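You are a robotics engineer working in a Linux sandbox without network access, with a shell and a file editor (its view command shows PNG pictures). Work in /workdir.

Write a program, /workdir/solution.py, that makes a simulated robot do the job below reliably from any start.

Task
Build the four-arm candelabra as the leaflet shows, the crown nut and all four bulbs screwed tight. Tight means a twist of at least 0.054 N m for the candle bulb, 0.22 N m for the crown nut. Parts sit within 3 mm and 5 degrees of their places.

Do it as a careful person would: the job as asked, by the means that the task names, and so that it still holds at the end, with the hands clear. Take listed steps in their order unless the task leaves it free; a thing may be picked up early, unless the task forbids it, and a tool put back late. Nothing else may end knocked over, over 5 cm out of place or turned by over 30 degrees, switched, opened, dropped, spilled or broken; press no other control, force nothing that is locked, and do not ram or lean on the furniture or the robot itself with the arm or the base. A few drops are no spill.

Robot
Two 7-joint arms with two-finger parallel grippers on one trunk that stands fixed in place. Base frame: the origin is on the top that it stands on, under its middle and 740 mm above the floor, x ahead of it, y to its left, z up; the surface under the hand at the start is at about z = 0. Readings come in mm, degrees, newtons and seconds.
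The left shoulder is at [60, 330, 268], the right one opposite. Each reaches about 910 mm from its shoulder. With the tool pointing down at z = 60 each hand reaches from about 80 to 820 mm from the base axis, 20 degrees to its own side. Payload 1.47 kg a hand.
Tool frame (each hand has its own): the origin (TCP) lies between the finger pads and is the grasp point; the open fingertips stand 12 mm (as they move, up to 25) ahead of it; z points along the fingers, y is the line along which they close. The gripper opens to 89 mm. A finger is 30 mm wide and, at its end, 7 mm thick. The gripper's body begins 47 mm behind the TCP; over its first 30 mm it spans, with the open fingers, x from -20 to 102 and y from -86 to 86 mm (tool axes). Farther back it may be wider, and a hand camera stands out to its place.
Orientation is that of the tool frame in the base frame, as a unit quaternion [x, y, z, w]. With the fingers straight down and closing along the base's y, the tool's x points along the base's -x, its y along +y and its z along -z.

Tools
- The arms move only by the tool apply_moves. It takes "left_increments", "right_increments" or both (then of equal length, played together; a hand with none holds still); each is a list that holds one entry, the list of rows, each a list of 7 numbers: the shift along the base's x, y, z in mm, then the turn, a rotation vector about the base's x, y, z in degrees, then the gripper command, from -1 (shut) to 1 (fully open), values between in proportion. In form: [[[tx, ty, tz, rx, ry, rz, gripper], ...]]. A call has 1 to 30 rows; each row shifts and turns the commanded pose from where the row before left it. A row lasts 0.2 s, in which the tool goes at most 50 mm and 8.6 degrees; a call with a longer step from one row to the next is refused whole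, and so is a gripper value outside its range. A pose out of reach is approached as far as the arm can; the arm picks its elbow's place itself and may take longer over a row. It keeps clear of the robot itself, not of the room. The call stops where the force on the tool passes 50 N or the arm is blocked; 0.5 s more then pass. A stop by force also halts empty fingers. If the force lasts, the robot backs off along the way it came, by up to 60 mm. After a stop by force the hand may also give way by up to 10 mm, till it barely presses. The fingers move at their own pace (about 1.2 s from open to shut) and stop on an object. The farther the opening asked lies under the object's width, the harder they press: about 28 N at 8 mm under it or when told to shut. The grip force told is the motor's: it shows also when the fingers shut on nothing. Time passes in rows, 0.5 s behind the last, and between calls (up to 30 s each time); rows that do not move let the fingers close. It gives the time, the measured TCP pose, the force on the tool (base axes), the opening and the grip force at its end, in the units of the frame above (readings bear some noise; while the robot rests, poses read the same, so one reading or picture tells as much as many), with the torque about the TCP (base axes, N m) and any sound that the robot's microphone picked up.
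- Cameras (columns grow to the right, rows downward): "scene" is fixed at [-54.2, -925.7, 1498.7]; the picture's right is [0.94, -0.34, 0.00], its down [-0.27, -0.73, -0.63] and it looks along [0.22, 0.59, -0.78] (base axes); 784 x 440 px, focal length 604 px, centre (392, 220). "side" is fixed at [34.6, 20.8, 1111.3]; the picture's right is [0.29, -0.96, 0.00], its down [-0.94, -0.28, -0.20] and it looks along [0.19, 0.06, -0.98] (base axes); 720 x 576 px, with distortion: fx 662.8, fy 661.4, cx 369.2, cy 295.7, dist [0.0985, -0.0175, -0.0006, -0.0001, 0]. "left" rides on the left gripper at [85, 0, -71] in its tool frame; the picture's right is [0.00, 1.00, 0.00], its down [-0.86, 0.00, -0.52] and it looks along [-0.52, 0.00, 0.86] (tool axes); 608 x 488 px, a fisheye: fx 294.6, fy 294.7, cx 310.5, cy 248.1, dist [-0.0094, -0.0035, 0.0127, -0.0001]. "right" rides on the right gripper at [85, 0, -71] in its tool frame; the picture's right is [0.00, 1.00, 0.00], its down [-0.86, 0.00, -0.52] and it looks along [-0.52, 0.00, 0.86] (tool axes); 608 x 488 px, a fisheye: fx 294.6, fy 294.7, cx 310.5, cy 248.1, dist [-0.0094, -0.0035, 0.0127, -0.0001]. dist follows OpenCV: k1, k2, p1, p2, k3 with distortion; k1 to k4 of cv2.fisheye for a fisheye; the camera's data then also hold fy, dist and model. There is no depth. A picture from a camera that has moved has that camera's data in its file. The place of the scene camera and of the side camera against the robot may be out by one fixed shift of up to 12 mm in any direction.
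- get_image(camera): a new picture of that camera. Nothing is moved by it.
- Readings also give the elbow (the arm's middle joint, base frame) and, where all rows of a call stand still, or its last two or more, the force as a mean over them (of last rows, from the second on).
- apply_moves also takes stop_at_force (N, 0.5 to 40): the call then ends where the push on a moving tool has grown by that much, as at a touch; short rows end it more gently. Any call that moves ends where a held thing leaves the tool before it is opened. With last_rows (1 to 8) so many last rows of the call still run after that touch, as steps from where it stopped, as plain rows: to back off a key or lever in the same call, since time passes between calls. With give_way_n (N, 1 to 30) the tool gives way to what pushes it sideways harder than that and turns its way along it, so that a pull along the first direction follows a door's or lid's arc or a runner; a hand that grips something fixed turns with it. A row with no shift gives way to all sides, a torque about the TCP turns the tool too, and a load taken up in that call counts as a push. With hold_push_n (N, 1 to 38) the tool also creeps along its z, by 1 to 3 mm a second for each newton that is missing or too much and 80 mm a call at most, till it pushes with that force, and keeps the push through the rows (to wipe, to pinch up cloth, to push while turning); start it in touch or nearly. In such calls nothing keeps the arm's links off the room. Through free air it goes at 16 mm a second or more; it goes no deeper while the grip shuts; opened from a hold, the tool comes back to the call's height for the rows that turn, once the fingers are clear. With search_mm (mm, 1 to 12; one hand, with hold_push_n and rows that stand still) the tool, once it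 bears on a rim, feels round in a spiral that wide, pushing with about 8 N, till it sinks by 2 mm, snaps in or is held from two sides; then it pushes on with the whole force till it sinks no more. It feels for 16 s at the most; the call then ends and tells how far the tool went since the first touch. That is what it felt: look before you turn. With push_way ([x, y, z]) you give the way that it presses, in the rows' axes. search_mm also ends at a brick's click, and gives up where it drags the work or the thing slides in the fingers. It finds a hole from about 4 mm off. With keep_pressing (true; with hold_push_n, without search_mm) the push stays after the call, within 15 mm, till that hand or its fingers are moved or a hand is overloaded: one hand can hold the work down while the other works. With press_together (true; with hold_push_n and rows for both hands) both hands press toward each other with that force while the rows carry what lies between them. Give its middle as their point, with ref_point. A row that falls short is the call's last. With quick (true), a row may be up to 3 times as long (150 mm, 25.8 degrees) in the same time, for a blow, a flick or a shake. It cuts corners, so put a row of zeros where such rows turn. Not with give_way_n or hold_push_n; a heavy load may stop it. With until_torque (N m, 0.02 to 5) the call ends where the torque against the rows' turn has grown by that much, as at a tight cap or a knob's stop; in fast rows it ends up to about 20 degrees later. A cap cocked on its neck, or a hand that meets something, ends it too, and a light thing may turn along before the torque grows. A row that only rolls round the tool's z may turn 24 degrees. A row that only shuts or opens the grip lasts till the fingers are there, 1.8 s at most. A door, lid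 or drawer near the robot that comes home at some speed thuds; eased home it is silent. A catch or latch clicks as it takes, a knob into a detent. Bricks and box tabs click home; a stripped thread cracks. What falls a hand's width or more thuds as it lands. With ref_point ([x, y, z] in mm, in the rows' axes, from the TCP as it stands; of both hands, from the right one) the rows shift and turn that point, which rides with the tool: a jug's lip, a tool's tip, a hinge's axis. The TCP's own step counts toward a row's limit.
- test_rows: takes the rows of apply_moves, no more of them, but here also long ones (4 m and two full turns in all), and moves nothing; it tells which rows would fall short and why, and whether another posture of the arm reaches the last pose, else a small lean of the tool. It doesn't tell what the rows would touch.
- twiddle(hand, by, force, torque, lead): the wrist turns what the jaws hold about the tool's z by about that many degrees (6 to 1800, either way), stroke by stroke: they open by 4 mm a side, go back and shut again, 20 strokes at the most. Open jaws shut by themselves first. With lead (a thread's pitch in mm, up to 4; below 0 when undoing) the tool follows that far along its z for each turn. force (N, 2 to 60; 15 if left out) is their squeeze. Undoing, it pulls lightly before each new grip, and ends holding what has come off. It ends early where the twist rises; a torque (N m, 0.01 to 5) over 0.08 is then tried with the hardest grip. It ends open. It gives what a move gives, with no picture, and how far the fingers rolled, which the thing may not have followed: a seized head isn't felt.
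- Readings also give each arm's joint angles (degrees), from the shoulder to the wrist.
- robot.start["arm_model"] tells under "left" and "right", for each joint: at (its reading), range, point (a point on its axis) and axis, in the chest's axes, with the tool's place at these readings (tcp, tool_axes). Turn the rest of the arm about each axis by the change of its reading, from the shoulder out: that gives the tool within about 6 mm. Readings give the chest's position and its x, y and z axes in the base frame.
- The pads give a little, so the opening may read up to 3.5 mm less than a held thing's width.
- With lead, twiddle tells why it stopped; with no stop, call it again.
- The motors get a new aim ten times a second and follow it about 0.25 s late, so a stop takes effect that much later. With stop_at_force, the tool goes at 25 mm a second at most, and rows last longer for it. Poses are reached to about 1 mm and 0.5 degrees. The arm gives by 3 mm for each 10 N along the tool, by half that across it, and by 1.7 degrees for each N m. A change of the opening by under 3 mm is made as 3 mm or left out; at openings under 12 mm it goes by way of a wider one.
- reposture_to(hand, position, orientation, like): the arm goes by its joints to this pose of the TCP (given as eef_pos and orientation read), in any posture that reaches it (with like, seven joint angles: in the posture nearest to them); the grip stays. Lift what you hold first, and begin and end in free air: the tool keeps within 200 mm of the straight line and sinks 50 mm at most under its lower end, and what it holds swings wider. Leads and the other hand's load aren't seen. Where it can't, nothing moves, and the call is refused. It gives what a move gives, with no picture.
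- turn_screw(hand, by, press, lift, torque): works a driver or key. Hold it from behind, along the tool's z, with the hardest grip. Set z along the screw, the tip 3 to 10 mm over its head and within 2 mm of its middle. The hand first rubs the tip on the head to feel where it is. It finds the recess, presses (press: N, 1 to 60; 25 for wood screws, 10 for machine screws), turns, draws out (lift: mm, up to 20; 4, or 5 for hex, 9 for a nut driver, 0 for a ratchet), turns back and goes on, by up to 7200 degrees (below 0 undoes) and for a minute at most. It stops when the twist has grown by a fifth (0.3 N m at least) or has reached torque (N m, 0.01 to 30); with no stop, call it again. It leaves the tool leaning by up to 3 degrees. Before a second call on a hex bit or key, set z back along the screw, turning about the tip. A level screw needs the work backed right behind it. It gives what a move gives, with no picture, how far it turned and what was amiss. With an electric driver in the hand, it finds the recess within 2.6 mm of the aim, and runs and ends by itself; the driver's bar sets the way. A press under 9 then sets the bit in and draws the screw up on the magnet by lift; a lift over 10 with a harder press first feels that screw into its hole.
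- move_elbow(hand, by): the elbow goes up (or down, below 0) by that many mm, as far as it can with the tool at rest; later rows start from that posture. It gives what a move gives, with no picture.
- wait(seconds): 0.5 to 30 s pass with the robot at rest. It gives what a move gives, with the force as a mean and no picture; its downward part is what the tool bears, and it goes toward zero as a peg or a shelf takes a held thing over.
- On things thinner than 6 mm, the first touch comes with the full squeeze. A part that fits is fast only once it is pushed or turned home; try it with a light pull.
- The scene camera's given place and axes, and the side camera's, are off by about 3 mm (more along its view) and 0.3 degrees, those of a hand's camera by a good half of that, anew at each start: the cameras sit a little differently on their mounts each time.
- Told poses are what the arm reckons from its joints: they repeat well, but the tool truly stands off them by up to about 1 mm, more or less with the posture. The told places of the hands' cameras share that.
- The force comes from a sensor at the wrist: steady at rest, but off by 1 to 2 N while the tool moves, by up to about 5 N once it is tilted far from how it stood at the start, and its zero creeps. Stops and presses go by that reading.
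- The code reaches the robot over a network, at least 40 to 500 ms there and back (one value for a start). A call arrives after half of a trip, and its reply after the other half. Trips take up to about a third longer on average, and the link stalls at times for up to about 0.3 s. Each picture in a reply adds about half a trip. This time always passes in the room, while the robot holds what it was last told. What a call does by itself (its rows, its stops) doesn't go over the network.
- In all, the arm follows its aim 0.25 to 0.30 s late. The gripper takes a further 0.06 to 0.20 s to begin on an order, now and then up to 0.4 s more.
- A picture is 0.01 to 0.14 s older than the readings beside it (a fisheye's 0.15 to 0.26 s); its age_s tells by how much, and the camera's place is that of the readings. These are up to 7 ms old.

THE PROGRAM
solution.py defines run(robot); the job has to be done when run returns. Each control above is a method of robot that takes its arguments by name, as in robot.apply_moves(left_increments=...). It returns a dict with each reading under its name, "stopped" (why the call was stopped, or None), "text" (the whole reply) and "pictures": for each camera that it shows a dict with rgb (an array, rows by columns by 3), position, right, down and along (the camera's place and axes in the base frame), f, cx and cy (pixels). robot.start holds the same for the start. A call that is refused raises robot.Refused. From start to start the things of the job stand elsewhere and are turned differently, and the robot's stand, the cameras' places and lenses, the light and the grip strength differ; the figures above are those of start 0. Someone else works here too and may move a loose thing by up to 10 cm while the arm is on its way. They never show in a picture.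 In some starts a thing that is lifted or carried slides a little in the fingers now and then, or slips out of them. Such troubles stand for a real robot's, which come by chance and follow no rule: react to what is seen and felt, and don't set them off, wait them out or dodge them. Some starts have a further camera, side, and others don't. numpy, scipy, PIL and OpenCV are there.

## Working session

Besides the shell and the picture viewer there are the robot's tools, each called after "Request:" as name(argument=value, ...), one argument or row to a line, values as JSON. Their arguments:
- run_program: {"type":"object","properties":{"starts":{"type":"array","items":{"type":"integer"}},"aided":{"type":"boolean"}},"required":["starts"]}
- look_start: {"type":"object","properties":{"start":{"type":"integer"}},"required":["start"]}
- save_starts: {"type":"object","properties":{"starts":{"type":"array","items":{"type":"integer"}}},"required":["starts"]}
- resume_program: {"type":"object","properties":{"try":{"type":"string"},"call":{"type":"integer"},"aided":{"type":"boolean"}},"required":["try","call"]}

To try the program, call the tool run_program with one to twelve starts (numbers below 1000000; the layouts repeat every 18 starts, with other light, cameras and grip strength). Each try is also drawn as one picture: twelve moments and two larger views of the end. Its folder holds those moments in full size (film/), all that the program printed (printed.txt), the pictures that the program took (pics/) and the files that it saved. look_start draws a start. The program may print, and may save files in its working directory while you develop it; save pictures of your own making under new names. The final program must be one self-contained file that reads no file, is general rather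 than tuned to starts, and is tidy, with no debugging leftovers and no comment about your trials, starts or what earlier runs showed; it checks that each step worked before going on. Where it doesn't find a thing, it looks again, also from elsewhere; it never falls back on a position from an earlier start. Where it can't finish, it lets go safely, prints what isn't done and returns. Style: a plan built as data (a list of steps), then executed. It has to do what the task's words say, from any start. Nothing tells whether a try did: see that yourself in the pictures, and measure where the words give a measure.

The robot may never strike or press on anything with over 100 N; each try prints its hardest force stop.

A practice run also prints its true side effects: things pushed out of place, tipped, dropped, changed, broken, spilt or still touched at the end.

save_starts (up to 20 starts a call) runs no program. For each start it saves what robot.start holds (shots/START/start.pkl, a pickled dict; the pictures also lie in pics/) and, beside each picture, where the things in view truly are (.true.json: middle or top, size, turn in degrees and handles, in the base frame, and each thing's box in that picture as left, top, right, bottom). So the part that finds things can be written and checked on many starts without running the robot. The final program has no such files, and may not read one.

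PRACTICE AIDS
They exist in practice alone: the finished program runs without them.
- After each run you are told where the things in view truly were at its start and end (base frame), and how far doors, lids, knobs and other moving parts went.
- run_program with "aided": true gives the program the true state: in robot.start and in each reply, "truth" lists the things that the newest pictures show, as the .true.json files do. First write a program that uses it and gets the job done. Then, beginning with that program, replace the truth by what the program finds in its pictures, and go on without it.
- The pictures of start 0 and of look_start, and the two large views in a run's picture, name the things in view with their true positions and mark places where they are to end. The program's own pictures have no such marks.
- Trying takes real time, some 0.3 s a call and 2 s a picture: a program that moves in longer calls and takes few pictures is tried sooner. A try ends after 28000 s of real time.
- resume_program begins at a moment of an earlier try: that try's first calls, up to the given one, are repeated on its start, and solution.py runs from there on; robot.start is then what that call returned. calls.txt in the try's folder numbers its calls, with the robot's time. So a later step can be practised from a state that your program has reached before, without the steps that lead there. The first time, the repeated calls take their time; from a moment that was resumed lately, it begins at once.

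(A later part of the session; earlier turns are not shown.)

```bash
cd /workdir && sed -n 901,1350p solution.py
```

```text
    def __init__(self, start):
        self.furniture, self.loose, self.stand, self.fitted, self.doubts, self.pegs = {}, [], None, {}, [], []
        spots = grid(np.arange(-500, 1200, 6.0), np.arange(-1000, 1200, 6.0), [0])[:, :, 0]
        views = [View(start["pictures"][camera]) for camera in ("scene", "left", "right")]
        top = ndimage.binary_opening(share(views, spots, TABLE, 0) > 0, np.ones((5, 5)))
        patches = ndimage.label(top)[0]
        points = spots[patches == 1 + np.argmax(np.bincount(patches[top] - 1))]
        self.table = standing([0, 0, 0], min(np.arange(-75, 75, 0.5), key=lambda yaw: np.ptp(points @ way(yaw))))
        points = self.table.inverse()(np.vstack([points, ROBOT[ROBOT[:, 2] == 0]]))
        self.near, self.far = points[:, 0].min(), points[:, 0].max()
        self.ends = points[:, 1].min(), points[:, 1].max()

    def on_table(self, points, margin=0):
        x, y, _ = np.moveaxis(self.table.inverse()(points), -1, 0)
        return np.min([x - self.near, self.far - x, y - self.ends[0], self.ends[1] - y], 0) > margin

    def seat(self, shape, place):
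        return self.stand @ standing(spin(90 * place) @ HANDLING[shape].seat, 90 * place)

    def part(self, shape, place):
        return Thing(shape, standing(self.fitted[shape, place] * UP) @ self.seat(shape, place))

    def candelabra(self):
        return [Thing(STAND, self.stand)] + [self.part(*key) for key in self.fitted] if self.stand else []

    def things(self):
        return [*self.furniture.values(), *self.candelabra(), *self.loose]

    def free_places(self, shape):
        return [place for place in range(HANDLING[shape].count) if (shape, place) not in self.fitted]

    def missing(self, shape):
        return len(self.free_places(shape)) - sum(thing.shape is shape for thing in self.loose)

    def spots(self, step):
        """A grid of points at the table's height, and which of them are on it."""
        spots = grid(np.arange(-200, 1000.0, step), np.arange(-900, 900.0, step), [0])[:, :, 0]
        return spots, self.on_table(spots)

    def ground(self, step):
        """Like spots, but without those at the robot's feet or behind the leaflet's front."""
        spots, allowed = self.spots(step)
        allowed &= cKDTree(ROBOT).query(spots, distance_upper_bound=9)[0] > 8
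        if LEAFLET in self.furniture:
            x, y, _ = np.moveaxis(self.furniture[LEAFLET].frame.inverse()(spots), -1, 0)
            allowed &= (x < -12) | (abs(y) > 230)
        return spots, allowed

    def find_furniture(self, views):
        taken = []
        for shape, step in ((LEAFLET, 10), (ARM_RACK, 7), (BULB_RACK, 7)):
            spots, allowed = self.spots(step)
            for thing in taken:
                allowed &= length((spots - thing.middle)[..., :2]) > 130
            for frame in guesses(views, shape, ORIGIN, spots, allowed, 1):
                self.furniture[shape] = Thing(shape, frame)
                taken.append(self.furniture[shape])

    def face_rack(self):
        """Turns the arm rack, whose outline is alike either way round, so that its rail is on the pegs' side."""
        self.pegs = self.pegs or [thing.frame.p for thing in self.loose if thing.shape is ARM]
        rack = self.furniture.get(ARM_RACK)
        if rack and sum(rack.frame.inverse()(peg)[0] for peg in self.pegs) < 0:
            rack.frame = rack.frame @ standing([0, 0, 0], 180)

    def find_stand(self, views):
        """Finds the stand; once it has parts on it, they tell its turn."""
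        if self.fitted and self.track(views):
            return True
        for frame in guesses(views, STAND, ORIGIN, *self.spots(5), 3):
            motion, found = fit(views, [Thing(STAND, frame)], frame, [5, 5, 0, 0, 0, 0], (8, 5, 3, 2))
            if found > 0.35:
                self.stand = standing(motion(frame.p), self.stand.yaw if self.stand else 0)
                if self.fitted:
                    points = self.stand.inverse()(np.vstack([self.part(*key).skin for key in self.fitted]))
                    colours = np.concatenate([shape.colours for shape, _ in self.fitted])
                    self.stand = max((standing(self.stand.p, yaw) for yaw in range(0, 360, 2)),
                                     key=lambda stand: share(views, stand(points[::5]), colours[::5]).mean())
                return not self.fitted or self.track(views)
        return False

    def measure(self, views, thing, enough=SURE):
        """Fits a loose thing to the views and gives the share of its contour that was found."""
        tilting = 0 if abs(thing.frame.axis[2]) > 0.999 and thing.shape not in (ARM, BULB) else 1.5
        pivot = standing(thing.frame.p if thing.frame.axis[2] > 0.99 else thing.middle)
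        motion, found = fit(views, [thing], pivot, [4, 4, 0, tilting, tilting, 4], (7, 4, 2, 2))
        if found > enough:
            thing.frame = motion @ thing.frame
        return found

    def search(self, views, shape):
        """Adds the missing parts of a kind that stand upright on the table or in a rack to the loose ones."""
        spots, allowed = self.ground(4)
        allowed &= length(spots - self.stand.p) > 80
        things = [Thing(shape, frame) for frame in guesses(views, shape, RESTS[shape], spots, allowed, 9)]
        for found, thing in sorted([(self.measure(views, t), t) for t in things], key=lambda entry: -entry[0]):
            others = self.doubts + [other.middle for other in self.loose]
            if found > SURE and self.missing(shape) and all(length(thing.middle - point) > 22 for point in others):
                self.admit(views, thing, found)

    def admit(self, views, thing, found):
        """Enters a loose part, unless it fits the views far better lying in another way."""
        if not self.locate(views, thing.shape, [thing.frame], found + 0.12):
            self.loose.append(thing)

    def confirm(self, views, shape, place, height):
        """Enters a part as fitted if the views show it about that high over the seat, and tells whether they do."""
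        self.fitted[shape, place] = height
        thing = self.part(shape, place)
        motion, found = fit(views, [thing], thing.frame, [2, 2, 2, 0, 0, 0])
        coloured = share(views, motion(thing.skin), shape.colours, 0.8).mean()
        higher = (motion(thing.frame.p) - thing.frame.p)[2]
        if HANDLING[shape].pitch:
            self.fitted[shape, place] += higher
        if found < SURE or coloured < 0.35 or higher > 4 + HANDLING[shape].thread:
            del self.fitted[shape, place]
        return (shape, place) in self.fitted

    def traces(self, views, shape):
        """The places where most of the views show a kind's colour, the largest first."""
        spots, allowed = self.ground(7)
        allowed &= (spots[..., 0] > 60) & (cKDTree(ROBOT).query(spots, distance_upper_bound=70)[0] > 63)
        voxels = spots[:, :, None] + np.arange(6, 200, 7)[:, None] * UP
        low = (voxels[..., 2] < 50) & self.on_table(voxels, 5 + 1.5 * voxels[..., 2])
        perched = np.any([length(spots - self.stand.p) < 150]
                         + [length((spots - thing.middle)[..., :2]) < 35 for thing in self.loose], 0)
        there = allowed[..., None] & (low | perched[..., None])
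        there[there] = share(views, voxels[there], shape.colour, 0) > 0.6
        patches = ndimage.label(ndimage.binary_dilation(there))[0][there]
        sizes = np.bincount(patches)
        return [voxels[there][patches == k].mean(0) for k in np.argsort(-sizes)[:5] if sizes[k] > 7]

    def locate(self, views, shape, starts, least=0):
        """Enters the part that fits best from one of these frames, if it is new and fits well; tells whether it did."""
        def fitted(frame):
            middle = standing(frame(shape.middle))
            nearest = sorted(views, key=lambda view: length(view.camera.p - middle.p))[:8]
            motion, found = fit(nearest, [Thing(shape, frame)], middle, [5, 5, 5, 12, 12, 12], (5, 3, 2, 2, 2))
            return found, Thing(shape, motion @ frame)

        _, thing = max(map(fitted, starts), key=lambda entry: entry[0])
        found, thing = max(fitted(thing.frame), fitted(thing.frame @ shape.upended), key=lambda entry: entry[0])
        lowest = thing.skin[:, 2].min()
        known = any(length(thing.middle - other.middle) < 12 for other in self.things() if other.shape is shape)
        if known or lowest < -5 or found < max(least, 0.55 if shape is ARM else 0.64):
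            return False
        for place, frame in itertools.product(self.free_places(shape), likenesses(thing)):
            off = self.seat(shape, place).inverse() @ frame
            if length(off.p[:2]) < 4 and abs(off.p[2]) < HANDLING[shape].thread + 3 and length(turn_of(off.R)) < 10:
                self.fitted[shape, place] = max(0, off.p[2]) * bool(HANDLING[shape].pitch)
                return True
        if lowest < 5:
            level = shape is not ARM and abs(thing.frame.axis[2]) > 0.99
            R = turn(-swing(thing.frame.axis * np.sign(thing.frame.axis[2])) * level) @ thing.frame.R
            thing.frame = Frame(R, thing.middle - R @ shape.middle)
            thing.frame.p[2] -= thing.skin[:, 2].min()
        self.loose.append(thing)
        return True

    def find_strays(self, views, shape):
        """Seeks missing parts that have fallen, onto a seat or anywhere else; gives the places that stay unclear."""
        for place in self.free_places(shape):
            if self.missing(shape):
                self.confirm(views, shape, place, HANDLING[shape].thread / 2)
        bare = [view.without(self.things()) for view in views]
        points = self.traces(bare, shape)
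        for point in points:
            if self.missing(shape):
                self.locate(views, shape, attitudes(bare, shape, point, 8))
        return points if self.missing(shape) else []

    def doubt(self, thing):
        self.loose.remove(thing)
        self.doubts.append(thing.middle)

    def track(self, views):
        """Follows the candelabra and tells whether it is still there; a slight turn is mostly its arms' play."""
        motion, found = fit(views, self.candelabra(), self.stand, [3, 3, 0, 0, 0, 1], (8, 5, 3, 2))
        if found > 0.4:
            turned = motion.yaw * (0.3 if abs(motion.yaw) < 1.5 else 1)
            self.stand = standing(motion(self.stand.p), self.stand.yaw + turned)
        return found > 0.4

    def sight(self, views, shape, place):
        """The frame of a seat as the views show the candelabra close round it."""
        seat, things = self.seat(shape, place), self.candelabra()
        rim = standing(seat.p + HANDLING[shape].entry * UP)
        motion, found = fit(views, things, rim, [2, 2, 0, 0, 0, 0], (6, 3, 2), 58)
        if found < 0.3:
            raise Failed(f"the place for the {shape.name} was not seen")
        return motion @ seat

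    def obstacles(self, without=None, more=ROBOT[:0]):
        points = np.vstack([ROBOT, more] + [thing.skin for thing in self.things() if thing is not without])
        return cKDTree(points, balanced_tree=False, compact_nodes=False)

    def clearance(self, obstacles, body, poses, enough=25):
        """The least room between the body and anything else in these poses, up to what is enough.

        A wall is taken to stand behind the table, with fittings that jut out higher up.
        """
        for pose in poses:
            frame = frame_of(pose)
            wrist = self.table.inverse()(frame(-WRIST_BACK * UP))
            points = frame(body)
            enough = min(enough, frame(WRIST)[:, 2].min(), self.far + 20 - (points @ self.table.R[:, 0]).max(),
                         self.far - 30 - wrist[0] - 0.8 * max(0, wrist[2] - 480))
            if enough < 2:
                break
            enough = min(enough, obstacles.query(points, distance_upper_bound=enough)[0].min())
        return enough


# ---------------------------------------------------------------- choosing grasps, places and ways

HIGH, HOVER, NEAR = 330, 110, 60
LEANS, STEEPEST = (0, 15, 25, 35, 45, 55, 70, 90, -15, -25, -35, -45, -55, -70, -90), 58
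LOW_LEANS = (-15, -25), (15, 55)
LAID = {ARM: [(86, 0, 0), (-86, 0, 0)], NUT: [(0, 0, 0)], CUP: [(0, 0, 0)], BULB: [(0, 74, 0), (0, -74, 0)],
        SLEEVE: [(0, 0, 0), (0, 90, 0), (0, -90, 0)]}
DETOUR = 60


def holds(thing):
    """The proper ways to hold a part where it is: a cost, the part as held, and the tool's frame for it."""
    ground = thing.skin[:, 2].min() + 1.5
    for (rank, grip), frame in itertools.product(enumerate(HANDLING[thing.shape].grips), likenesses(thing)):
        tip = fingertip(grip.width)
        corners = grid([-16, 16], np.array([-0.5, 0.5]) * (grip.width + SPARE + 15), [tip]).reshape(-1, 3)
        for yaw, lean in itertools.product(grip.yaws, LEANS):
            R = axes_of(pose_of([0, 0, 0], yaw, (0, lean)))
            if tilt(-frame.R @ R[:, 2]) < STEEPEST:
                hold = Frame(R, grip.point - R @ [-11 * frame.R[2] @ R[:, 0], 0, tip - 10])
                hold.p[2] += max(0, grip.floor - hold(corners)[:, 2].min())
                tool = frame @ hold
                tool.p[2] += max(0, ground - tool(corners)[:, 2].min())
                yield 20 * rank, Held(thing.shape, tool.inverse() @ frame, grip), tool


def bites(points):
    """Where pads that end at the origin would clamp the points, given in the tool's axes: a cost, middle and width."""
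    margins = np.minimum(15 - abs(points[:, 0]), -points[:, 2])
    order = np.flatnonzero(margins > -2.5)
    order = order[np.argsort(points[order, 1])]
    for piece in np.split(order, 1 + np.flatnonzero(np.diff(points[order, 1]) > 25)):
        firm = points[piece[margins[piece] > 2.5]]
        if len(firm) > 8 and firm[:, 2].min() > -42:
            low, high = points[piece[[0, -1]], 1]
            wedge = max(firm[0, 1] - low, high - firm[-1, 1])
            a, b = firm[firm[:, 1] < firm[0, 1] + 1.5].mean(0), firm[firm[:, 1] > firm[-1, 1] - 1.5].mean(0)
            if wedge < 2.2 and 6 < high - low < 70 and (skew := length((a - b)[::2]) / (high - low)) < 0.4:
                yield 3 * wedge + 10 * skew, (a + b) / 2, high - low


def pinches(thing):
    """Like holds, but anywhere on the part and with little play; these only serve to lay it aside."""
    shape, frame = thing.shape, likenesses(thing)[0]
    points = frame(shape.edges[:, 0])
    for yaw, lean in itertools.product(frame.yaw + np.arange(0, 360, 15), (0, 25, 45, 55, -25, -45)):
        R, along = axes_of(pose_of([0, 0, 0], yaw, (0, lean))), points @ way(yaw)
        needed = [pose_near(Frame(turn(rest) @ frame.R.T @ R, UP), 0)[4:] for rest in LAID[shape]]
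        unrest = min(length(lean - np.clip(lean, *LOW_LEANS)) for lean in needed)
        heights = np.arange(points[:, 2].min() + 1.5 + 16 * abs(R[2, 0]), points[:, 2].max() - 4, 6)
        for distance, height in itertools.product(spaced(along.min() - 12, along.max() + 12, 6), heights):
            tips = Frame(R, distance * way(yaw) + height * UP)
            for cost, middle, width in bites(tips.inverse()(points)):
                tool = tips @ standing([0, middle[1], -fingertip(width)])
                grip = Grip(frame.inverse()(tips(middle)), width, push=0, spare=10)
                cost += (width + length(grip.point - shape.skin.mean(0))) / 8 + unrest / 4
                yield cost, Held(shape, tool.inverse() @ frame, grip), tool


def lift_for(frame):
    return 28 if frame.p[2] > 4 else 8


def outlook(pose, entry):
    """From where the camera sees the seat past the part that is to be set there with this pose."""
    return shifted(pose, (entry + 52) * UP + (60 + min(0, pose[5])) * way(pose[3]))


def risen(pose):
    return [pose, shifted(pose, max(0, 280 - pose[2]) * UP)]


def varied(options, count=30):
    """The first so many of the rated options whose poses, their last entries, are not close to an earlier one's."""
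    poses = []
    for _, option in options:
        if all(length(option[-1] - pose) > 20 for pose in poses):
            poses.append(option[-1])
            yield option
        if len(poses) == count:
            return


class Planner:
    """Rates poses by the strain on the arm and by the room round the gripper."""

    def __init__(self, cell):
        self.cell, self.misses = cell, []

    def risk(self, obstacles, body, poses, enough=18, least=5):
        room = self.cell.clearance(obstacles, body, [poses[0], *between(poses, 18, 12)], enough)
        return (enough - room) / 4 if room > least else np.inf

    def effort(self, hand, *poses):
        """The strain in these poses, and a cost for leaning and for going again where a try has failed."""
        lean = length(poses[0][4:])
        again = sum(other is hand and length(poses[0] - pose) < 50 for other, pose in self.misses)
        return max(map(hand.strain, poses)) + lean / 10 + 5 * again if lean < STEEPEST else np.inf

    def route(self, hand, other, goal):
        """The poses to go through to above the goal, at the lowest clear height; none if there is no clear way."""
        obstacles, body = self.cell.obstacles(more=frame_of(other.aim)(other.body)), hand.body
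        lowest = max(hand.aim[2], goal[2], 260 if hand.held and hand.held.doubted else 0)
        options = [((z - lowest) / 60, list(hand.way_over(hand.aim, goal, z)))
                   for z in np.arange(lowest, max(lowest, HIGH) + 20, 20)]

        def surcharge(over):
            return self.risk(obstacles, body, over, 30, 10) + self.risk(obstacles, body, [over[-1], goal], 12)

        return next((over for _, over in cheapest_first(options, surcharge)), None)

    def placements(self, hand, held):
        """The ways to set a held part on a free seat, best first: the place, the part's turn and the pose."""
        handling, obstacles = HANDLING[held.shape], self.cell.obstacles()
        fingers = gripper_skin(held.grip.width + SPARE)
        places, options = self.cell.free_places(held.shape) if held.grip.push else [], []
        for place, yaw in itertools.product(places, spins(held.shape)):
            pose = hand.pose_for(self.cell.seat(held.shape, place) @ standing([0, 0, 0], yaw) @ held.frame.inverse())
            cost = self.effort(hand, pose, outlook(pose, handling.entry), backed(pose, NEAR))
            options.append((cost + bool(handling.pitch) * hand.unwound(pose) / 60, (place, yaw, pose)))

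        def surcharge(option):
            low, high = shifted(option[2], 7 * UP), shifted(option[2], (handling.entry + 22) * UP)
            return max(self.risk(obstacles, fingers, [backed(low, NEAR), low, high], least=3),
                       self.risk(obstacles, np.vstack([fingers, held.skin]),
                                 [high, *risen(outlook(option[2], handling.entry))]))

        return cheapest_first(options, surcharge)

    def placing(self, hand, held, known):
        """The cost of the best placement, or that of a detour; known keeps the answers."""
        key = hand, *np.round(turn_of(held.frame.R) / 5), *np.round(held.frame.p / 3)
        if key not in known:
            known[key] = next(self.placements(hand, held), [DETOUR])[0]
        return known[key]

    def grasps(self, hands, things, ways):
        """The ways to take one of the things, best first: hand, thing, hold and pose.

        Things near the stand go first, as it grows over them, and holds that reach no seat come last, as a detour.
        """
        obstacles, known, options = functools.cache(self.cell.obstacles), {}, []
        for thing in things:
            haste = min(length((thing.middle - self.cell.stand.p)[:2]), 260) / 10
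            for (cost, held, tool), hand in itertools.product(ways(thing), hands):
                pose = hand.pose_for(tool)
                cost += self.effort(hand, pose, backed(pose, HOVER)) + hand.stretch(pose) / 1000 + 0.5 * hand.parked
                options.append((cost + haste, (hand, thing, held, pose)))

        def surcharge(option):
            hand, thing, held, pose = option
            fingers = gripper_skin(round(held.grip.width + held.grip.spare))
            low, lifted = shifted(pose, 7 * (ways is holds) * UP), shifted(pose, lift_for(thing.frame) * UP)
            risk = self.risk(obstacles(thing), fingers, [low, backed(low, HOVER)], least=3)
            if risk == np.inf or obstacles(thing).query(hand.wrist(pose))[0] < 60:
                return np.inf
            risk = max(risk, self.risk(obstacles(thing), np.vstack([fingers, held.skin]),
                                       [backed(lifted, 15), *risen(backed(lifted, HOVER))], 12, 3))
            return risk + self.placing(hand, held, known) if ways is holds else risk

        return cheapest_first(options, surcharge)

    def regrasps(self, hands, thing):
        """The hands that can screw a part in from straight above, best first, with the pose to begin in."""
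        obstacles, (_, held, tool) = self.cell.obstacles(), next(holds(thing))
        poses = [hand.posed(tool.p, MID_WIND + 135 * hand.sign) for hand in hands]
        options = [(self.effort(hand, pose, backed(pose, NEAR)), (hand, pose)) for hand, pose in zip(hands, poses)]
        return cheapest_first(options, lambda option: self.risk(
            obstacles, gripper_skin(held.grip.width + SPARE),
            [shifted(option[1], 7 * UP), option[1] + [0, 0, 7, 360, 0, 0]]))

    def crowding(self, hands, spot, blocked):
        """A cost for building on a spot: for parts overhung or blocked there, and for seats hard to screw on."""
        cell = copy.copy(self.cell)
        cell.stand = standing(spot, cell.stand.yaw)
        bulbs = [Thing(BULB, cell.seat(BULB, place)) for place in cell.free_places(BULB)]
        return (sum(max(0, (230 if part in blocked else 122) - length((part.middle - spot)[:2])) for part in cell.loose)
                + sum(next(Planner(cell).regrasps(hands, bulb), [30])[0] for bulb in bulbs))

    def slides(self, hands, blocked):
        """The ways to slide the stand by its nut or hub to a clearly better spot: hand, width gripped and two poses."""
        cell, here, options = self.cell, self.cell.stand.p, []
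        height, width = (128, 28) if (NUT, 0) in cell.fitted else (HUB_TOP - 5, 68)
        crowding, skin = self.crowding(hands, here, blocked), np.vstack([thing.skin for thing in cell.candelabra()])
        others = cKDTree(np.vstack([ROBOT] + [thing.skin for thing in [*cell.furniture.values(), *cell.loose]]))
        parts = cKDTree(np.vstack([ROBOT] + [cell.part(*key).skin for key in cell.fitted if key[0] is not NUT]))
        for distance, angle in itertools.product((25, 45, 70) if crowding > 14 else (), range(0, 360, 30)):
            shift = distance * way(angle)
            if min(others.query(skin + part * shift, distance_upper_bound=8)[0].min() for part in (0.4, 0.7, 1)) > 7:
                if (cost := self.crowding(hands, here + shift, blocked) + distance / 20) < crowding - 6:
                    for hand, wind in itertools.product(hands, range(60, 301, 30)):
                        start = hand.posed(here + height * UP, wind)
                        end = shifted(start, shift)
                        options.append((cost + self.effort(hand, start, end), (hand, width, start, end)))

        def surcharge(option):
            fingers, (start, end) = gripper_skin(width + SPARE), option[2:]
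            return self.risk(others, fingers, [start, end]) + self.risk(parts, fingers, [backed(start, NEAR), start])

        return cheapest_first(options, surcharge)

    def asides(self, hand, other):
        """The poses that set the held part down on free ground, best first.

        It is to end as near to rest as the hand can lean, and so that it can be taken from there straight to a seat.
        """
        held, obstacles, (spots, allowed) = hand.held, self.cell.obstacles(), self.cell.ground(40)
        spots = spots[allowed & self.cell.on_table(spots, 120) & (spots[..., 0] > 140)]
        spots = spots[length(spots - self.cell.stand.p) > 190]
        spots, known, options = spots[obstacles.query(spots + 10 * UP)[0] > 65], {}, []
        for rotation in LAID[held.shape]:
            rest = Thing(held.shape, Frame(turn(rotation), [0, 0, 0]))
            rest.frame.p -= [*rest.middle[:2], rest.skin[:, 2].min()]
            takes = [(taker, tool) for (_, hold, tool), taker in itertools.product(holds(rest), (hand, other))
                     if tool(WRIST)[:, 2].min() > 5 and self.placing(taker, hold, known) < DETOUR][:32]
            for spot, yaw in itertools.product(spots, range(0, 360, 45)):
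                ideal = hand.pose_for(standing(spot, yaw) @ rest.frame @ held.frame.inverse())
                pose = np.r_[ideal[:4], np.clip(ideal[4:], *LOW_LEANS)]
                cost = self.effort(hand, pose, backed(pose, HOVER)) + length(pose[4:] - ideal[4:]) / 2
                if cost < np.inf:
                    pose = shifted(pose, spot - frame_of(pose)(held.middle))
                    pose[2] -= frame_of(pose)(hand.body)[:, 2].min()
                    options.append((cost, (standing(spot, yaw), takes, pose)))

        def surcharge(option):
            place, takes, pose = option
            poses = [(taker, taker.pose_for(place @ tool)) for taker, tool in takes]
            retaking = min([DETOUR] + [self.effort(taker, again, backed(again, HOVER)) for taker, again in poses
                                       if self.cell.clearance(obstacles, WRIST, [backed(again, HOVER)], 10) > 9])
            return retaking + self.risk(obstacles, hand.body, [pose, *risen(backed(pose, HOVER))], 40, 10)

        return cheapest_first(options, surcharge)


# ---------------------------------------------------------------- moving about and looking
```

```bash
cd /workdir && sed -n 1351,1810p solution.py
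```

```text
LOOKOUTS = [(300, 60), (330, 15), (500, 5), (470, -30), (290, -20), (290, -55)]
CLOSE_UPS = [(40, 80, 150), (130, 20, 170), (220, 80, 190), (310, 50, 150), (175, 60, 230)]


class Crew:
    """The two hands at the table. One of them moves at a time, while the other is parked."""

    def __init__(self, robot):
        self.cell = Cell(robot.start)
        self.planner = Planner(self.cell)
        self.hands = Hand(robot, "left"), Hand(robot, "right")
        self.winds = itertools.cycle((90, 200, 35, 290))

    def other(self, hand):
        return self.hands[hand is self.hands[0]]

    def travel(self, hand, goal, *then):
        """Goes to the goal if the arm can get there and on through the other poses, and tells whether it did."""
        route, then = self.planner.route(hand, self.other(hand), goal), list(between([goal, *then], 25, 90))
        trouble = hand.shortfall([*route, goal, *then]) if route else "no way"
        if trouble and "another posture" not in trouble:
            return False
        if length(route[0] - hand.aim) > 5 and not hand.move(route[0]):
            return False
        if not all(map(hand.hop, route[int(abs(hand.read("joint angles")[2]) < 15):])):
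            return False
        hand.trail = [*route, goal]
        return not hand.shortfall([goal, *then]) and hand.move(goal, rest=2)

    def reach(self, hand, *poses):
        self.park(self.other(hand))
        return self.travel(hand, *poses)

    def park(self, hand):
        """Takes the hand out of the way; while there is no clear way from where it is, it goes back along its trail."""
        if hand.parked:
            return
        wind, obstacles, trail = np.clip(hand.wind(hand.aim), 45, 315), self.cell.obstacles(), list(hand.trail)
        poses = [hand.posed(hand.around(280, heading, HIGH), wind) for heading in range(40, -50, -15)]
        poses.sort(key=lambda pose: self.planner.risk(obstacles, hand.body, [pose], 30))
        while not any(self.travel(hand, pose) for pose in poses):
            if not trail:
                raise Failed(f"the {hand.side} hand could not get out of the way")
            hand.hop(trail.pop())
        hand.parked = True

    def withdraw(self, hand):
        """Leaves the things by the way that the hand came in; what has stuck fast is left where it is."""
        if hand.refuge is not None:
            if hand.held and not hand.move(shifted(hand.aim, 25 * UP), step=3, stop_at_force=15):
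                hand.held = None
            if not hand.held:
                hand.grip(max(hand.opening, hand.width + SPARE))
            refuge, hand.refuge = hand.refuge, None
            hand.go(yawed(hand.aim, refuge[3]), refuge, step=15)

    def looks(self, hand, poses):
        views, obstacles = [], self.cell.obstacles()
        hand.grip(OPEN)
        for pose in poses:
            if hand.strain(pose) < np.inf and self.cell.clearance(obstacles, hand.body, risen(pose)) > 15:
                if self.reach(hand, pose):
                    views.append(hand.look())
        return views

    def look_round(self, hands):
        wind = next(self.winds)
        return [view for hand in sorted(hands, key=lambda hand: hand.parked)
                for view in self.looks(hand, [hand.posed(hand.around(*spot, HIGH), wind, 20) for spot in LOOKOUTS])]

    def look_at(self, hand, point):
        poses = [(hand.posed(point + z * UP, wind), aside) for wind, aside, z in CLOSE_UPS]
        return self.looks(hand, [shifted(pose, aside * way(pose[3])) for pose, aside in poses])

    def calibrate(self, hand, views):
        """Corrects the hand's camera and measures the bare stand with it; far views fill in for close ones."""
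        close, before = self.look_at(hand, self.cell.stand.p), hand.mount.copy()
        close += [view for view in views if view.mount is hand.mount and len(close) < 3]
        stand = standing(self.cell.stand.p * [1, 1, 0], socket_yaw(close, self.cell.stand))
        stand, found = calibrate(close, hand.mount, stand) if close else (None, 0)
        if found < 0.55:
            hand.mount[:] = before
            return False
        self.cell.stand = stand
        return True

    def find_parts(self, views):
        cell = self.cell
        known, cell.loose = cell.loose, []
        for thing in known:
            if (found := cell.measure(views, thing)) > SURE:
                cell.admit(views, thing, found)
        for shape in filter(cell.missing, HANDLING):
            cell.search(views, shape)
        cell.face_rack()
        for shape in filter(cell.missing, HANDLING):
            for point in cell.find_strays(views, shape)[:2]:
                close = []
                for hand in sorted(self.hands, key=lambda hand: length(hand.shoulder - point)):
                    close += self.look_at(hand, point) if len(close) < 4 and cell.missing(shape) else []
                if len(close) > 1:
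                    cell.locate(close, shape, attitudes([v.without(cell.things()) for v in close], shape, point, 8))

    def survey(self):
        """Finds the stand and, with empty hands, all else; it looks from further places while anything is missing."""
        cell, free = self.cell, [hand for hand in self.hands if not hand.held]
        unsure = [] if cell.fitted else free
        for _ in range(3):
            views = self.look_round(free)
            if not views or not cell.find_stand(views):
                continue
            if len(free) == 2:
                cell.find_furniture(views)
            unsure = [hand for hand in sorted(unsure, key=lambda hand: hand.parked) if not self.calibrate(hand, views)]
            if len(free) == 2:
                self.find_parts(views)
            if not unsure and (len(free) < 2 or not any(map(cell.missing, HANDLING))):
                return
        if cell.stand is None:
            raise Failed("the stand was not found")

    def show(self, hand):
        """Holds the part out to the other hand's camera, which sees from the side how it lies between the fingers."""
        other = self.other(hand)
        other.grip(0)
        for x, z in itertools.product((300, 240, 360), (270, 300)):
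            shown = hand.pose_for(frame_of(pose_of([x, 30 * hand.sign, z], 0, (-45 * hand.sign, 0))))
            eyes = [other.pose_for(frame_of(pose_of(shown[:3] + [0, -gap * hand.sign, 60], 0, (15 * hand.sign, 0))))
                    for gap in (140, 175, 210)]
            if self.reach(hand, shown) and any(self.travel(other, eye) for eye in eyes):
                return hand.remeasure(other.look())
        raise Failed(f"the {hand.held.shape.name} could not be shown to the other hand")


# ---------------------------------------------------------------- the job

POKES = [np.zeros(3), *(1.2 * way(np.arange(0, 360, 90))), *(2.2 * way(np.arange(45, 405, 60)))]


class Job(Crew):
    """screwing is the hand that is still on a part which it has started on its thread, with the part's place."""

    def __init__(self, robot):
        super().__init__(robot)
        self.tight, self.screwing = set(), None

    # taking

    def close_on(self, hand, pose, width):
        """Goes in along the tool to the pose and grips what is there."""
        hand.refuge = hand.aim
        hand.move(pose, step=5, rest=2, stop_at_force=6)
        if length(hand.measured()[:3] - pose[:3]) > 3.5:
            raise Failed("the fingers met something on their way in")
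        hand.grip(0)
        if abs(hand.width + 0.5 - width) > 3.5:
            raise Failed("the fingers did not close on the part")

    def go_for(self, shape):
        """Brings a hand to above a loose part that it can take."""
        things = [thing for thing in self.cell.loose if thing.shape is shape]
        grasps = (varied(self.planner.grasps(self.hands, things, ways)) for ways in (holds, pinches))
        for hand, thing, held, pose in itertools.chain.from_iterable(grasps):
            self.park(self.other(hand))
            seats = [seat for *_, seat in varied(self.planner.placements(hand, held), 5)]
            troubles = (hand.shortfall([*hand.way_over(hand.aim, seat, 280), seat]) for seat in seats)
            if seats and all(trouble and "another posture" not in trouble for trouble in troubles):
                continue
            hand.grip(held.grip.width + held.grip.spare)
            lifted = shifted(pose, lift_for(thing.frame) * UP)
            if self.reach(hand, backed(pose, HOVER), pose, lifted, backed(lifted, HOVER)):
                return hand, thing, held, pose, bool(seats)
        self.make_room(things)
        raise Failed(f"no {shape.name} was in reach" if things else f"no {shape.name} was found")

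    def take(self, shape):
        hand, thing, held, pose, direct = self.go_for(shape)
        hold = thing.frame.inverse() @ frame_of(pose)
        self.planner.misses.append((hand, pose))
        for distance, enough in ((HOVER, SURE), (NEAR, LIKELY)):
            if distance != HOVER:
                hand.go(backed(pose, distance), step=20, rest=2)
            found = self.cell.measure([hand.look()], thing, enough)
            if found <= enough:
                self.cell.doubt(thing)
                raise Failed(f"the {shape.name} is not where it was")
            pose = hand.pose_for(thing.frame @ hold, hand.wind(pose))
        self.close_on(hand, pose, held.grip.width)
        self.cell.loose.remove(thing)
        frame = frame_of(pose) @ held.frame
        held.frame, held.width = frame_of(hand.measured()).inverse() @ frame, hand.width
        held.frame.p[1] -= held.frame(np.array(held.grip.point))[1]
        held.home = frame if direct and tilt(frame.axis) < 5 else None
        hand.held = held
        lifted = shifted(hand.aim, lift_for(frame) * UP)
        hand.go(lifted, backed(lifted, HOVER), step=5, rest=2, stop_at_force=12)
        hand.refuge = None
        hand.look()
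        self.planner.misses.pop()
        return hand

    # setting in and down

    def lower(self, hand, seat, pose_at, entry, bottom, enough):
        """Feels the held part past a rim at the entry height down to the bottom, or far enough toward it."""
        shape = hand.held.shape
        pressing = dict(hold_push_n=hand.held.grip.push, push_way=[0, 0, -1])

        def height():
            return (hand.carries().p - seat.p)[2]

        def press():
            before = np.inf
            while bottom + 1.5 < height() < before - 2:
                before = height()
                hand.move(hand.aim, rest=6, give_way_n=1.5, **pressing)

        for poke in POKES[:None if shape is NUT else 3]:
            clear = shifted(hand.aim, max(0, entry + 4 - height()) * UP)
            hand.go(clear, shifted(pose_at(entry + 4), poke), step=5, rest=1)
            hand.move(shifted(pose_at(bottom - 4), poke), step=1.2, stop_at_force=2.5)
            press()
            if height() > enough and shape is not NUT:
                hand.move(hand.aim, rest=2, search_mm=2.5, **pressing)
            if height() < enough:
                return
        hand.held.doubted = shape is ARM
        raise Failed(f"the {shape.name} did not go in")

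    def sight(self, hand, views, shape, place):
        """Adds a view of the seat and gives the seat's frame, unless the candelabra or the held part has moved far."""
        before = hand.held and hand.held.frame.axis
        views.append(hand.look())
        if hand.held and (hand.held.doubted or length(hand.held.frame.axis - before) > 0.15):
            raise Failed(f"the {shape.name} has moved between the fingers")
        if len(views) == 1 and not self.cell.track(views):
            raise Failed("the candelabra is not where it was")
        return self.cell.sight(views, shape, place)

    def set_in(self, hand):
        shape, handling, views = hand.held.shape, HANDLING[hand.held.shape], []
        if hand.held.doubted and hand.held.grip.push:
            self.show(hand)
        for place, yaw, pose in varied(self.planner.placements(hand, hand.held)):
            if self.reach(hand, outlook(pose, handling.entry), shifted(pose, (handling.entry + 22) * UP), pose):
                break
        else:
            self.put_down(hand)
            raise Failed(f"the {shape.name} had to be laid down for a better hold")

        def pose_at(height):
            return hand.pose_for(seat @ standing(height * UP, yaw) @ hand.held.frame.inverse(), hand.wind(pose))

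        self.planner.misses.append((hand, pose))
        seat = self.sight(hand, views, shape, place)
        hand.go(pose_at(handling.entry + 22), step=20, rest=2)
        hand.refuge = hand.aim
        seat = self.sight(hand, views, shape, place)
        self.lower(hand, seat, pose_at, handling.entry, handling.thread, handling.enough)
        self.planner.misses.pop()
        if handling.pitch and length(hand.aim[4:]) < 3:
            self.start_thread(hand, seat)
            self.screwing = hand, place
        self.cell.fitted[shape, place] = (hand.carries().p - seat.p)[2] if handling.pitch else 0
        opening, hand.held = hand.width + SPARE, None
        if not self.screwing:
            self.let_go(hand, opening, shape, place)

    def let_go(self, hand, opening, shape, place):
        """Opens, draws back as it came in and makes sure that the part has stayed on its seat."""
        hand.grip(opening)
        pose = yawed(hand.aim, hand.refuge[3])
        hand.go(pose, backed(pose, 20), step=7)
        hand.go(backed(hand.aim, NEAR - 20), step=20, rest=2)
        hand.refuge = self.screwing = None
        if not self.cell.confirm([hand.look()], shape, place, self.cell.fitted[shape, place]):
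            raise Failed(f"the {shape.name} did not stay on its seat")

    def put_back(self, hand):
        """Returns the held part to where it was taken from."""
        home, lift = hand.held.home, lift_for(hand.held.home)

        def pose_at(height):
            return hand.pose_for(standing(height * UP) @ home @ hand.held.frame.inverse())

        if hand.held.doubted:
            self.show(hand)
        if self.reach(hand, backed(pose_at(lift), HOVER), pose_at(0)):
            hand.refuge = hand.aim
            hand.go(pose_at(lift), step=5, stop_at_force=6)
            self.lower(hand, home, pose_at, lift - 6, 0, 5)
            hand.held = None

    def put_down(self, hand):
        """Returns the held part to its place if it can, or else sets it down on free ground."""
        if hand.held.home:
            with contextlib.suppress(Failed):
                self.put_back(hand)
            self.withdraw(hand)
        if hand.held:
            for *_, pose in varied(self.planner.asides(hand, self.other(hand))):
                if self.reach(hand, backed(pose, HOVER), pose):
                    hand.refuge = hand.aim
                    hand.move(shifted(pose, -20 * UP), step=4, stop_at_force=3)
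                    hand.held = None
                    return self.withdraw(hand)
            raise Failed(f"there is no free ground for the {hand.held.shape.name}")

    # screwing

    def stroke(self, hand):
        """Turns clockwise as far as the last joint goes, pressing lightly."""
        stroke = hand.sign * (hand.wind(hand.aim) - MID_WIND) + 150
        hand.move(hand.aim - [0, 0, 0, stroke, 0, 0], degrees=15, hold_push_n=3.5, give_way_n=1.5, until_torque=0.12)

    def start_thread(self, hand, seat):
        self.stroke(hand)
        if (hand.carries().p - seat.p)[2] > HANDLING[hand.held.shape].thread + 1.3:
            raise Failed(f"the {hand.held.shape.name} did not take its thread")

    def regrasp(self, shape, place):
        width = HANDLING[shape].grips[0].width
        for _, (hand, pose) in self.planner.regrasps(self.hands, self.cell.part(shape, place)):
            hand.grip(width + SPARE)
            if self.reach(hand, backed(pose, NEAR), pose):
                break
        else:
            raise Failed(f"the {shape.name} is out of reach for screwing")
        pose[:2] = self.sight(hand, [], shape, place).p[:2]
        hand.go(backed(pose, NEAR))
        self.close_on(hand, pose, width)
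        self.stroke(hand)
        return hand

    def screw(self, hand, shape, place):
        """Turns stroke by stroke till a fresh grip meets the full twist at once, or three grips running meet it."""
        handling, bottom, met = HANDLING[shape], hand.aim[2] - self.cell.fitted[shape, place], 0
        for effort in [1] * 6 + [0.85] * 3:
            hand.work("twiddle", by=1080, lead=handling.pitch, torque=effort * handling.twist)
            self.cell.fitted[shape, place] = hand.aim[2] - bottom
            met = met + 1 if "torque asked for" in str(hand.reply["stopped"]) else 0
            if met == 3 or met and abs(hand.reply["fingers rolled"]) < 30:
                break
            if hand.aim[2] < bottom:
                hand.go(shifted(hand.aim, (bottom + 1.5 - hand.aim[2]) * UP))
        else:
            raise Failed(f"the {shape.name} did not get tight")
        self.cell.fitted[shape, place] = 0
        opening = handling.grips[0].width + SPARE
        if shape is BULB:
            self.firm_up(hand, opening, self.cell.seat(shape, place))
        self.let_go(hand, opening, shape, place)
        if self.cell.fitted[shape, place] > 4:
            raise Failed(f"the {shape.name} has stopped high on its thread")
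        self.tight.add((shape, place))

    def firm_up(self, hand, opening, seat):
        """Turns a bulb slowly onto its stop and brings it back over its place, as screwing turns its arm a little."""
        middle = hand.posed(seat.p, MID_WIND)[3]
        yaw, centre = middle + wrap(seat.yaw - middle, 180), seat(0.7 * way(90))[:2]
        if hand.shortfall([yawed(hand.aim, yaw), yawed(hand.aim, yaw - 20)]):
            yaw = hand.refuge[3]
        hand.grip(opening)
        hand.go(yawed(hand.aim, yaw), degrees=15)
        hand.go(pose_of([*centre, hand.aim[2]], yaw), rest=1)
        hand.grip(0)
        hand.move(hand.aim - [0, 0, 0, 60, 0, 0], degrees=0.5, until_torque=0.12)
        if "torque" not in str(hand.reply["stopped"]):
            raise Failed("the bulb did not get tight")
        hand.move(np.r_[centre, hand.aim[2:]], rest=1)

    # steps

    def make_room(self, blocked=()):
        """Slides the stand if it is too close to the parts, above all to the blocked ones, or to the robot."""
        for hand, width, start, end in varied(self.planner.slides(self.hands, blocked)):
            hand.grip(width + SPARE)
            if self.reach(hand, backed(start, NEAR), start, end):
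                if not self.cell.track([hand.look()]) or length((self.cell.stand.p - start[:3])[:2]) > 5:
                    raise Failed("the stand is not where it was")
                self.close_on(hand, start, width)
                hand.move(backed(start, 1.5), backed(end, 1.5), end, step=4)
                self.cell.stand.p[:2] += (hand.measured() - start)[:2]
                hand.grip(width + SPARE)
                hand.move(backed(hand.aim, NEAR), step=15)
                hand.refuge = None
                return self.survey()

    def insert(self, shape, count):
        """Sets parts of a kind in till that many are on the candelabra."""
        while HANDLING[shape].count - len(self.cell.free_places(shape)) < count:
            self.set_in(next((hand for hand in self.hands if hand.held), None) or self.take(shape))

    def tighten(self, shape, count):
        """Screws down that many parts of a kind; one that has come off again is first set in anew."""
        self.insert(shape, count)
        if self.screwing:
            self.screw(self.screwing[0], shape, self.screwing[1])
        for key in [key for key in self.cell.fitted if key[0] is shape and key not in self.tight]:
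            self.screw(self.regrasp(*key), *key)

    def recover(self, give_up_part):
        """Frees the hands, and forgets threaded parts that are not yet tight so that they are sought afresh."""
        self.screwing = None
        self.cell.fitted = {key: height for key, height in self.cell.fitted.items()
                            if key in self.tight or not HANDLING[key[0]].pitch}
        for hand in self.hands:
            self.withdraw(hand)
            if hand.held and give_up_part:
                self.put_down(hand)

    def stand_clear(self):
        for hand in self.hands:
            self.park(hand)


Step = namedtuple("Step", "title action arguments")
PLAN = [
    Step("find the stand and the parts", Job.survey, ()),
    Step("see that the stand has room", Job.make_room, ()),
    *[Step(f"set in arm {n}", Job.insert, (ARM, n)) for n in range(1, 5)],
    Step("set on the crown nut", Job.insert, (NUT, 1)),
    Step("screw the crown nut tight", Job.tighten, (NUT, 1)),
    *[Step(f"set on drip cup {n}", Job.insert, (CUP, n)) for n in range(1, 5)],
    *[Step(f"set on sleeve {n}", Job.insert, (SLEEVE, n)) for n in range(1, 5)],
    *[step for n in range(1, 5) for step in (Step(f"set in bulb {n}", Job.insert, (BULB, n)),
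                                             Step(f"screw bulb {n} tight", Job.tighten, (BULB, n)))],
    Step("take the hands clear", Job.stand_clear, ()),
]
TRIES = 12


def carry_out(job, step):
    """Tries a step several times, looking the table over again after each failure."""
    for attempt in range(TRIES):
        try:
            if attempt:
                job.recover(give_up_part=attempt % 3 == 0)
                job.survey()
            step.action(job, *step.arguments)
            job.cell.doubts.clear()
            return True
        except (Failed, ValueError, ArithmeticError, LookupError) as trouble:
            print(f"{step.title}: {trouble}")
    return False


def run(robot):
    job = Job(robot)
    for number, step in enumerate(PLAN):
        if not carry_out(job, step):
            with contextlib.suppress(Failed):
                job.recover(give_up_part=True)
                job.stand_clear()
            print("Not done:", "; ".join(step.title for step in PLAN[number:-1]))
            return
    print("The candelabra is built.")
```

```bash
cd /workdir && cp solution.py dev/final_046.py && md5sum solution.py
```

```text
0391a6c56d16c7a9b1db43abc089bd81  solution.py
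```

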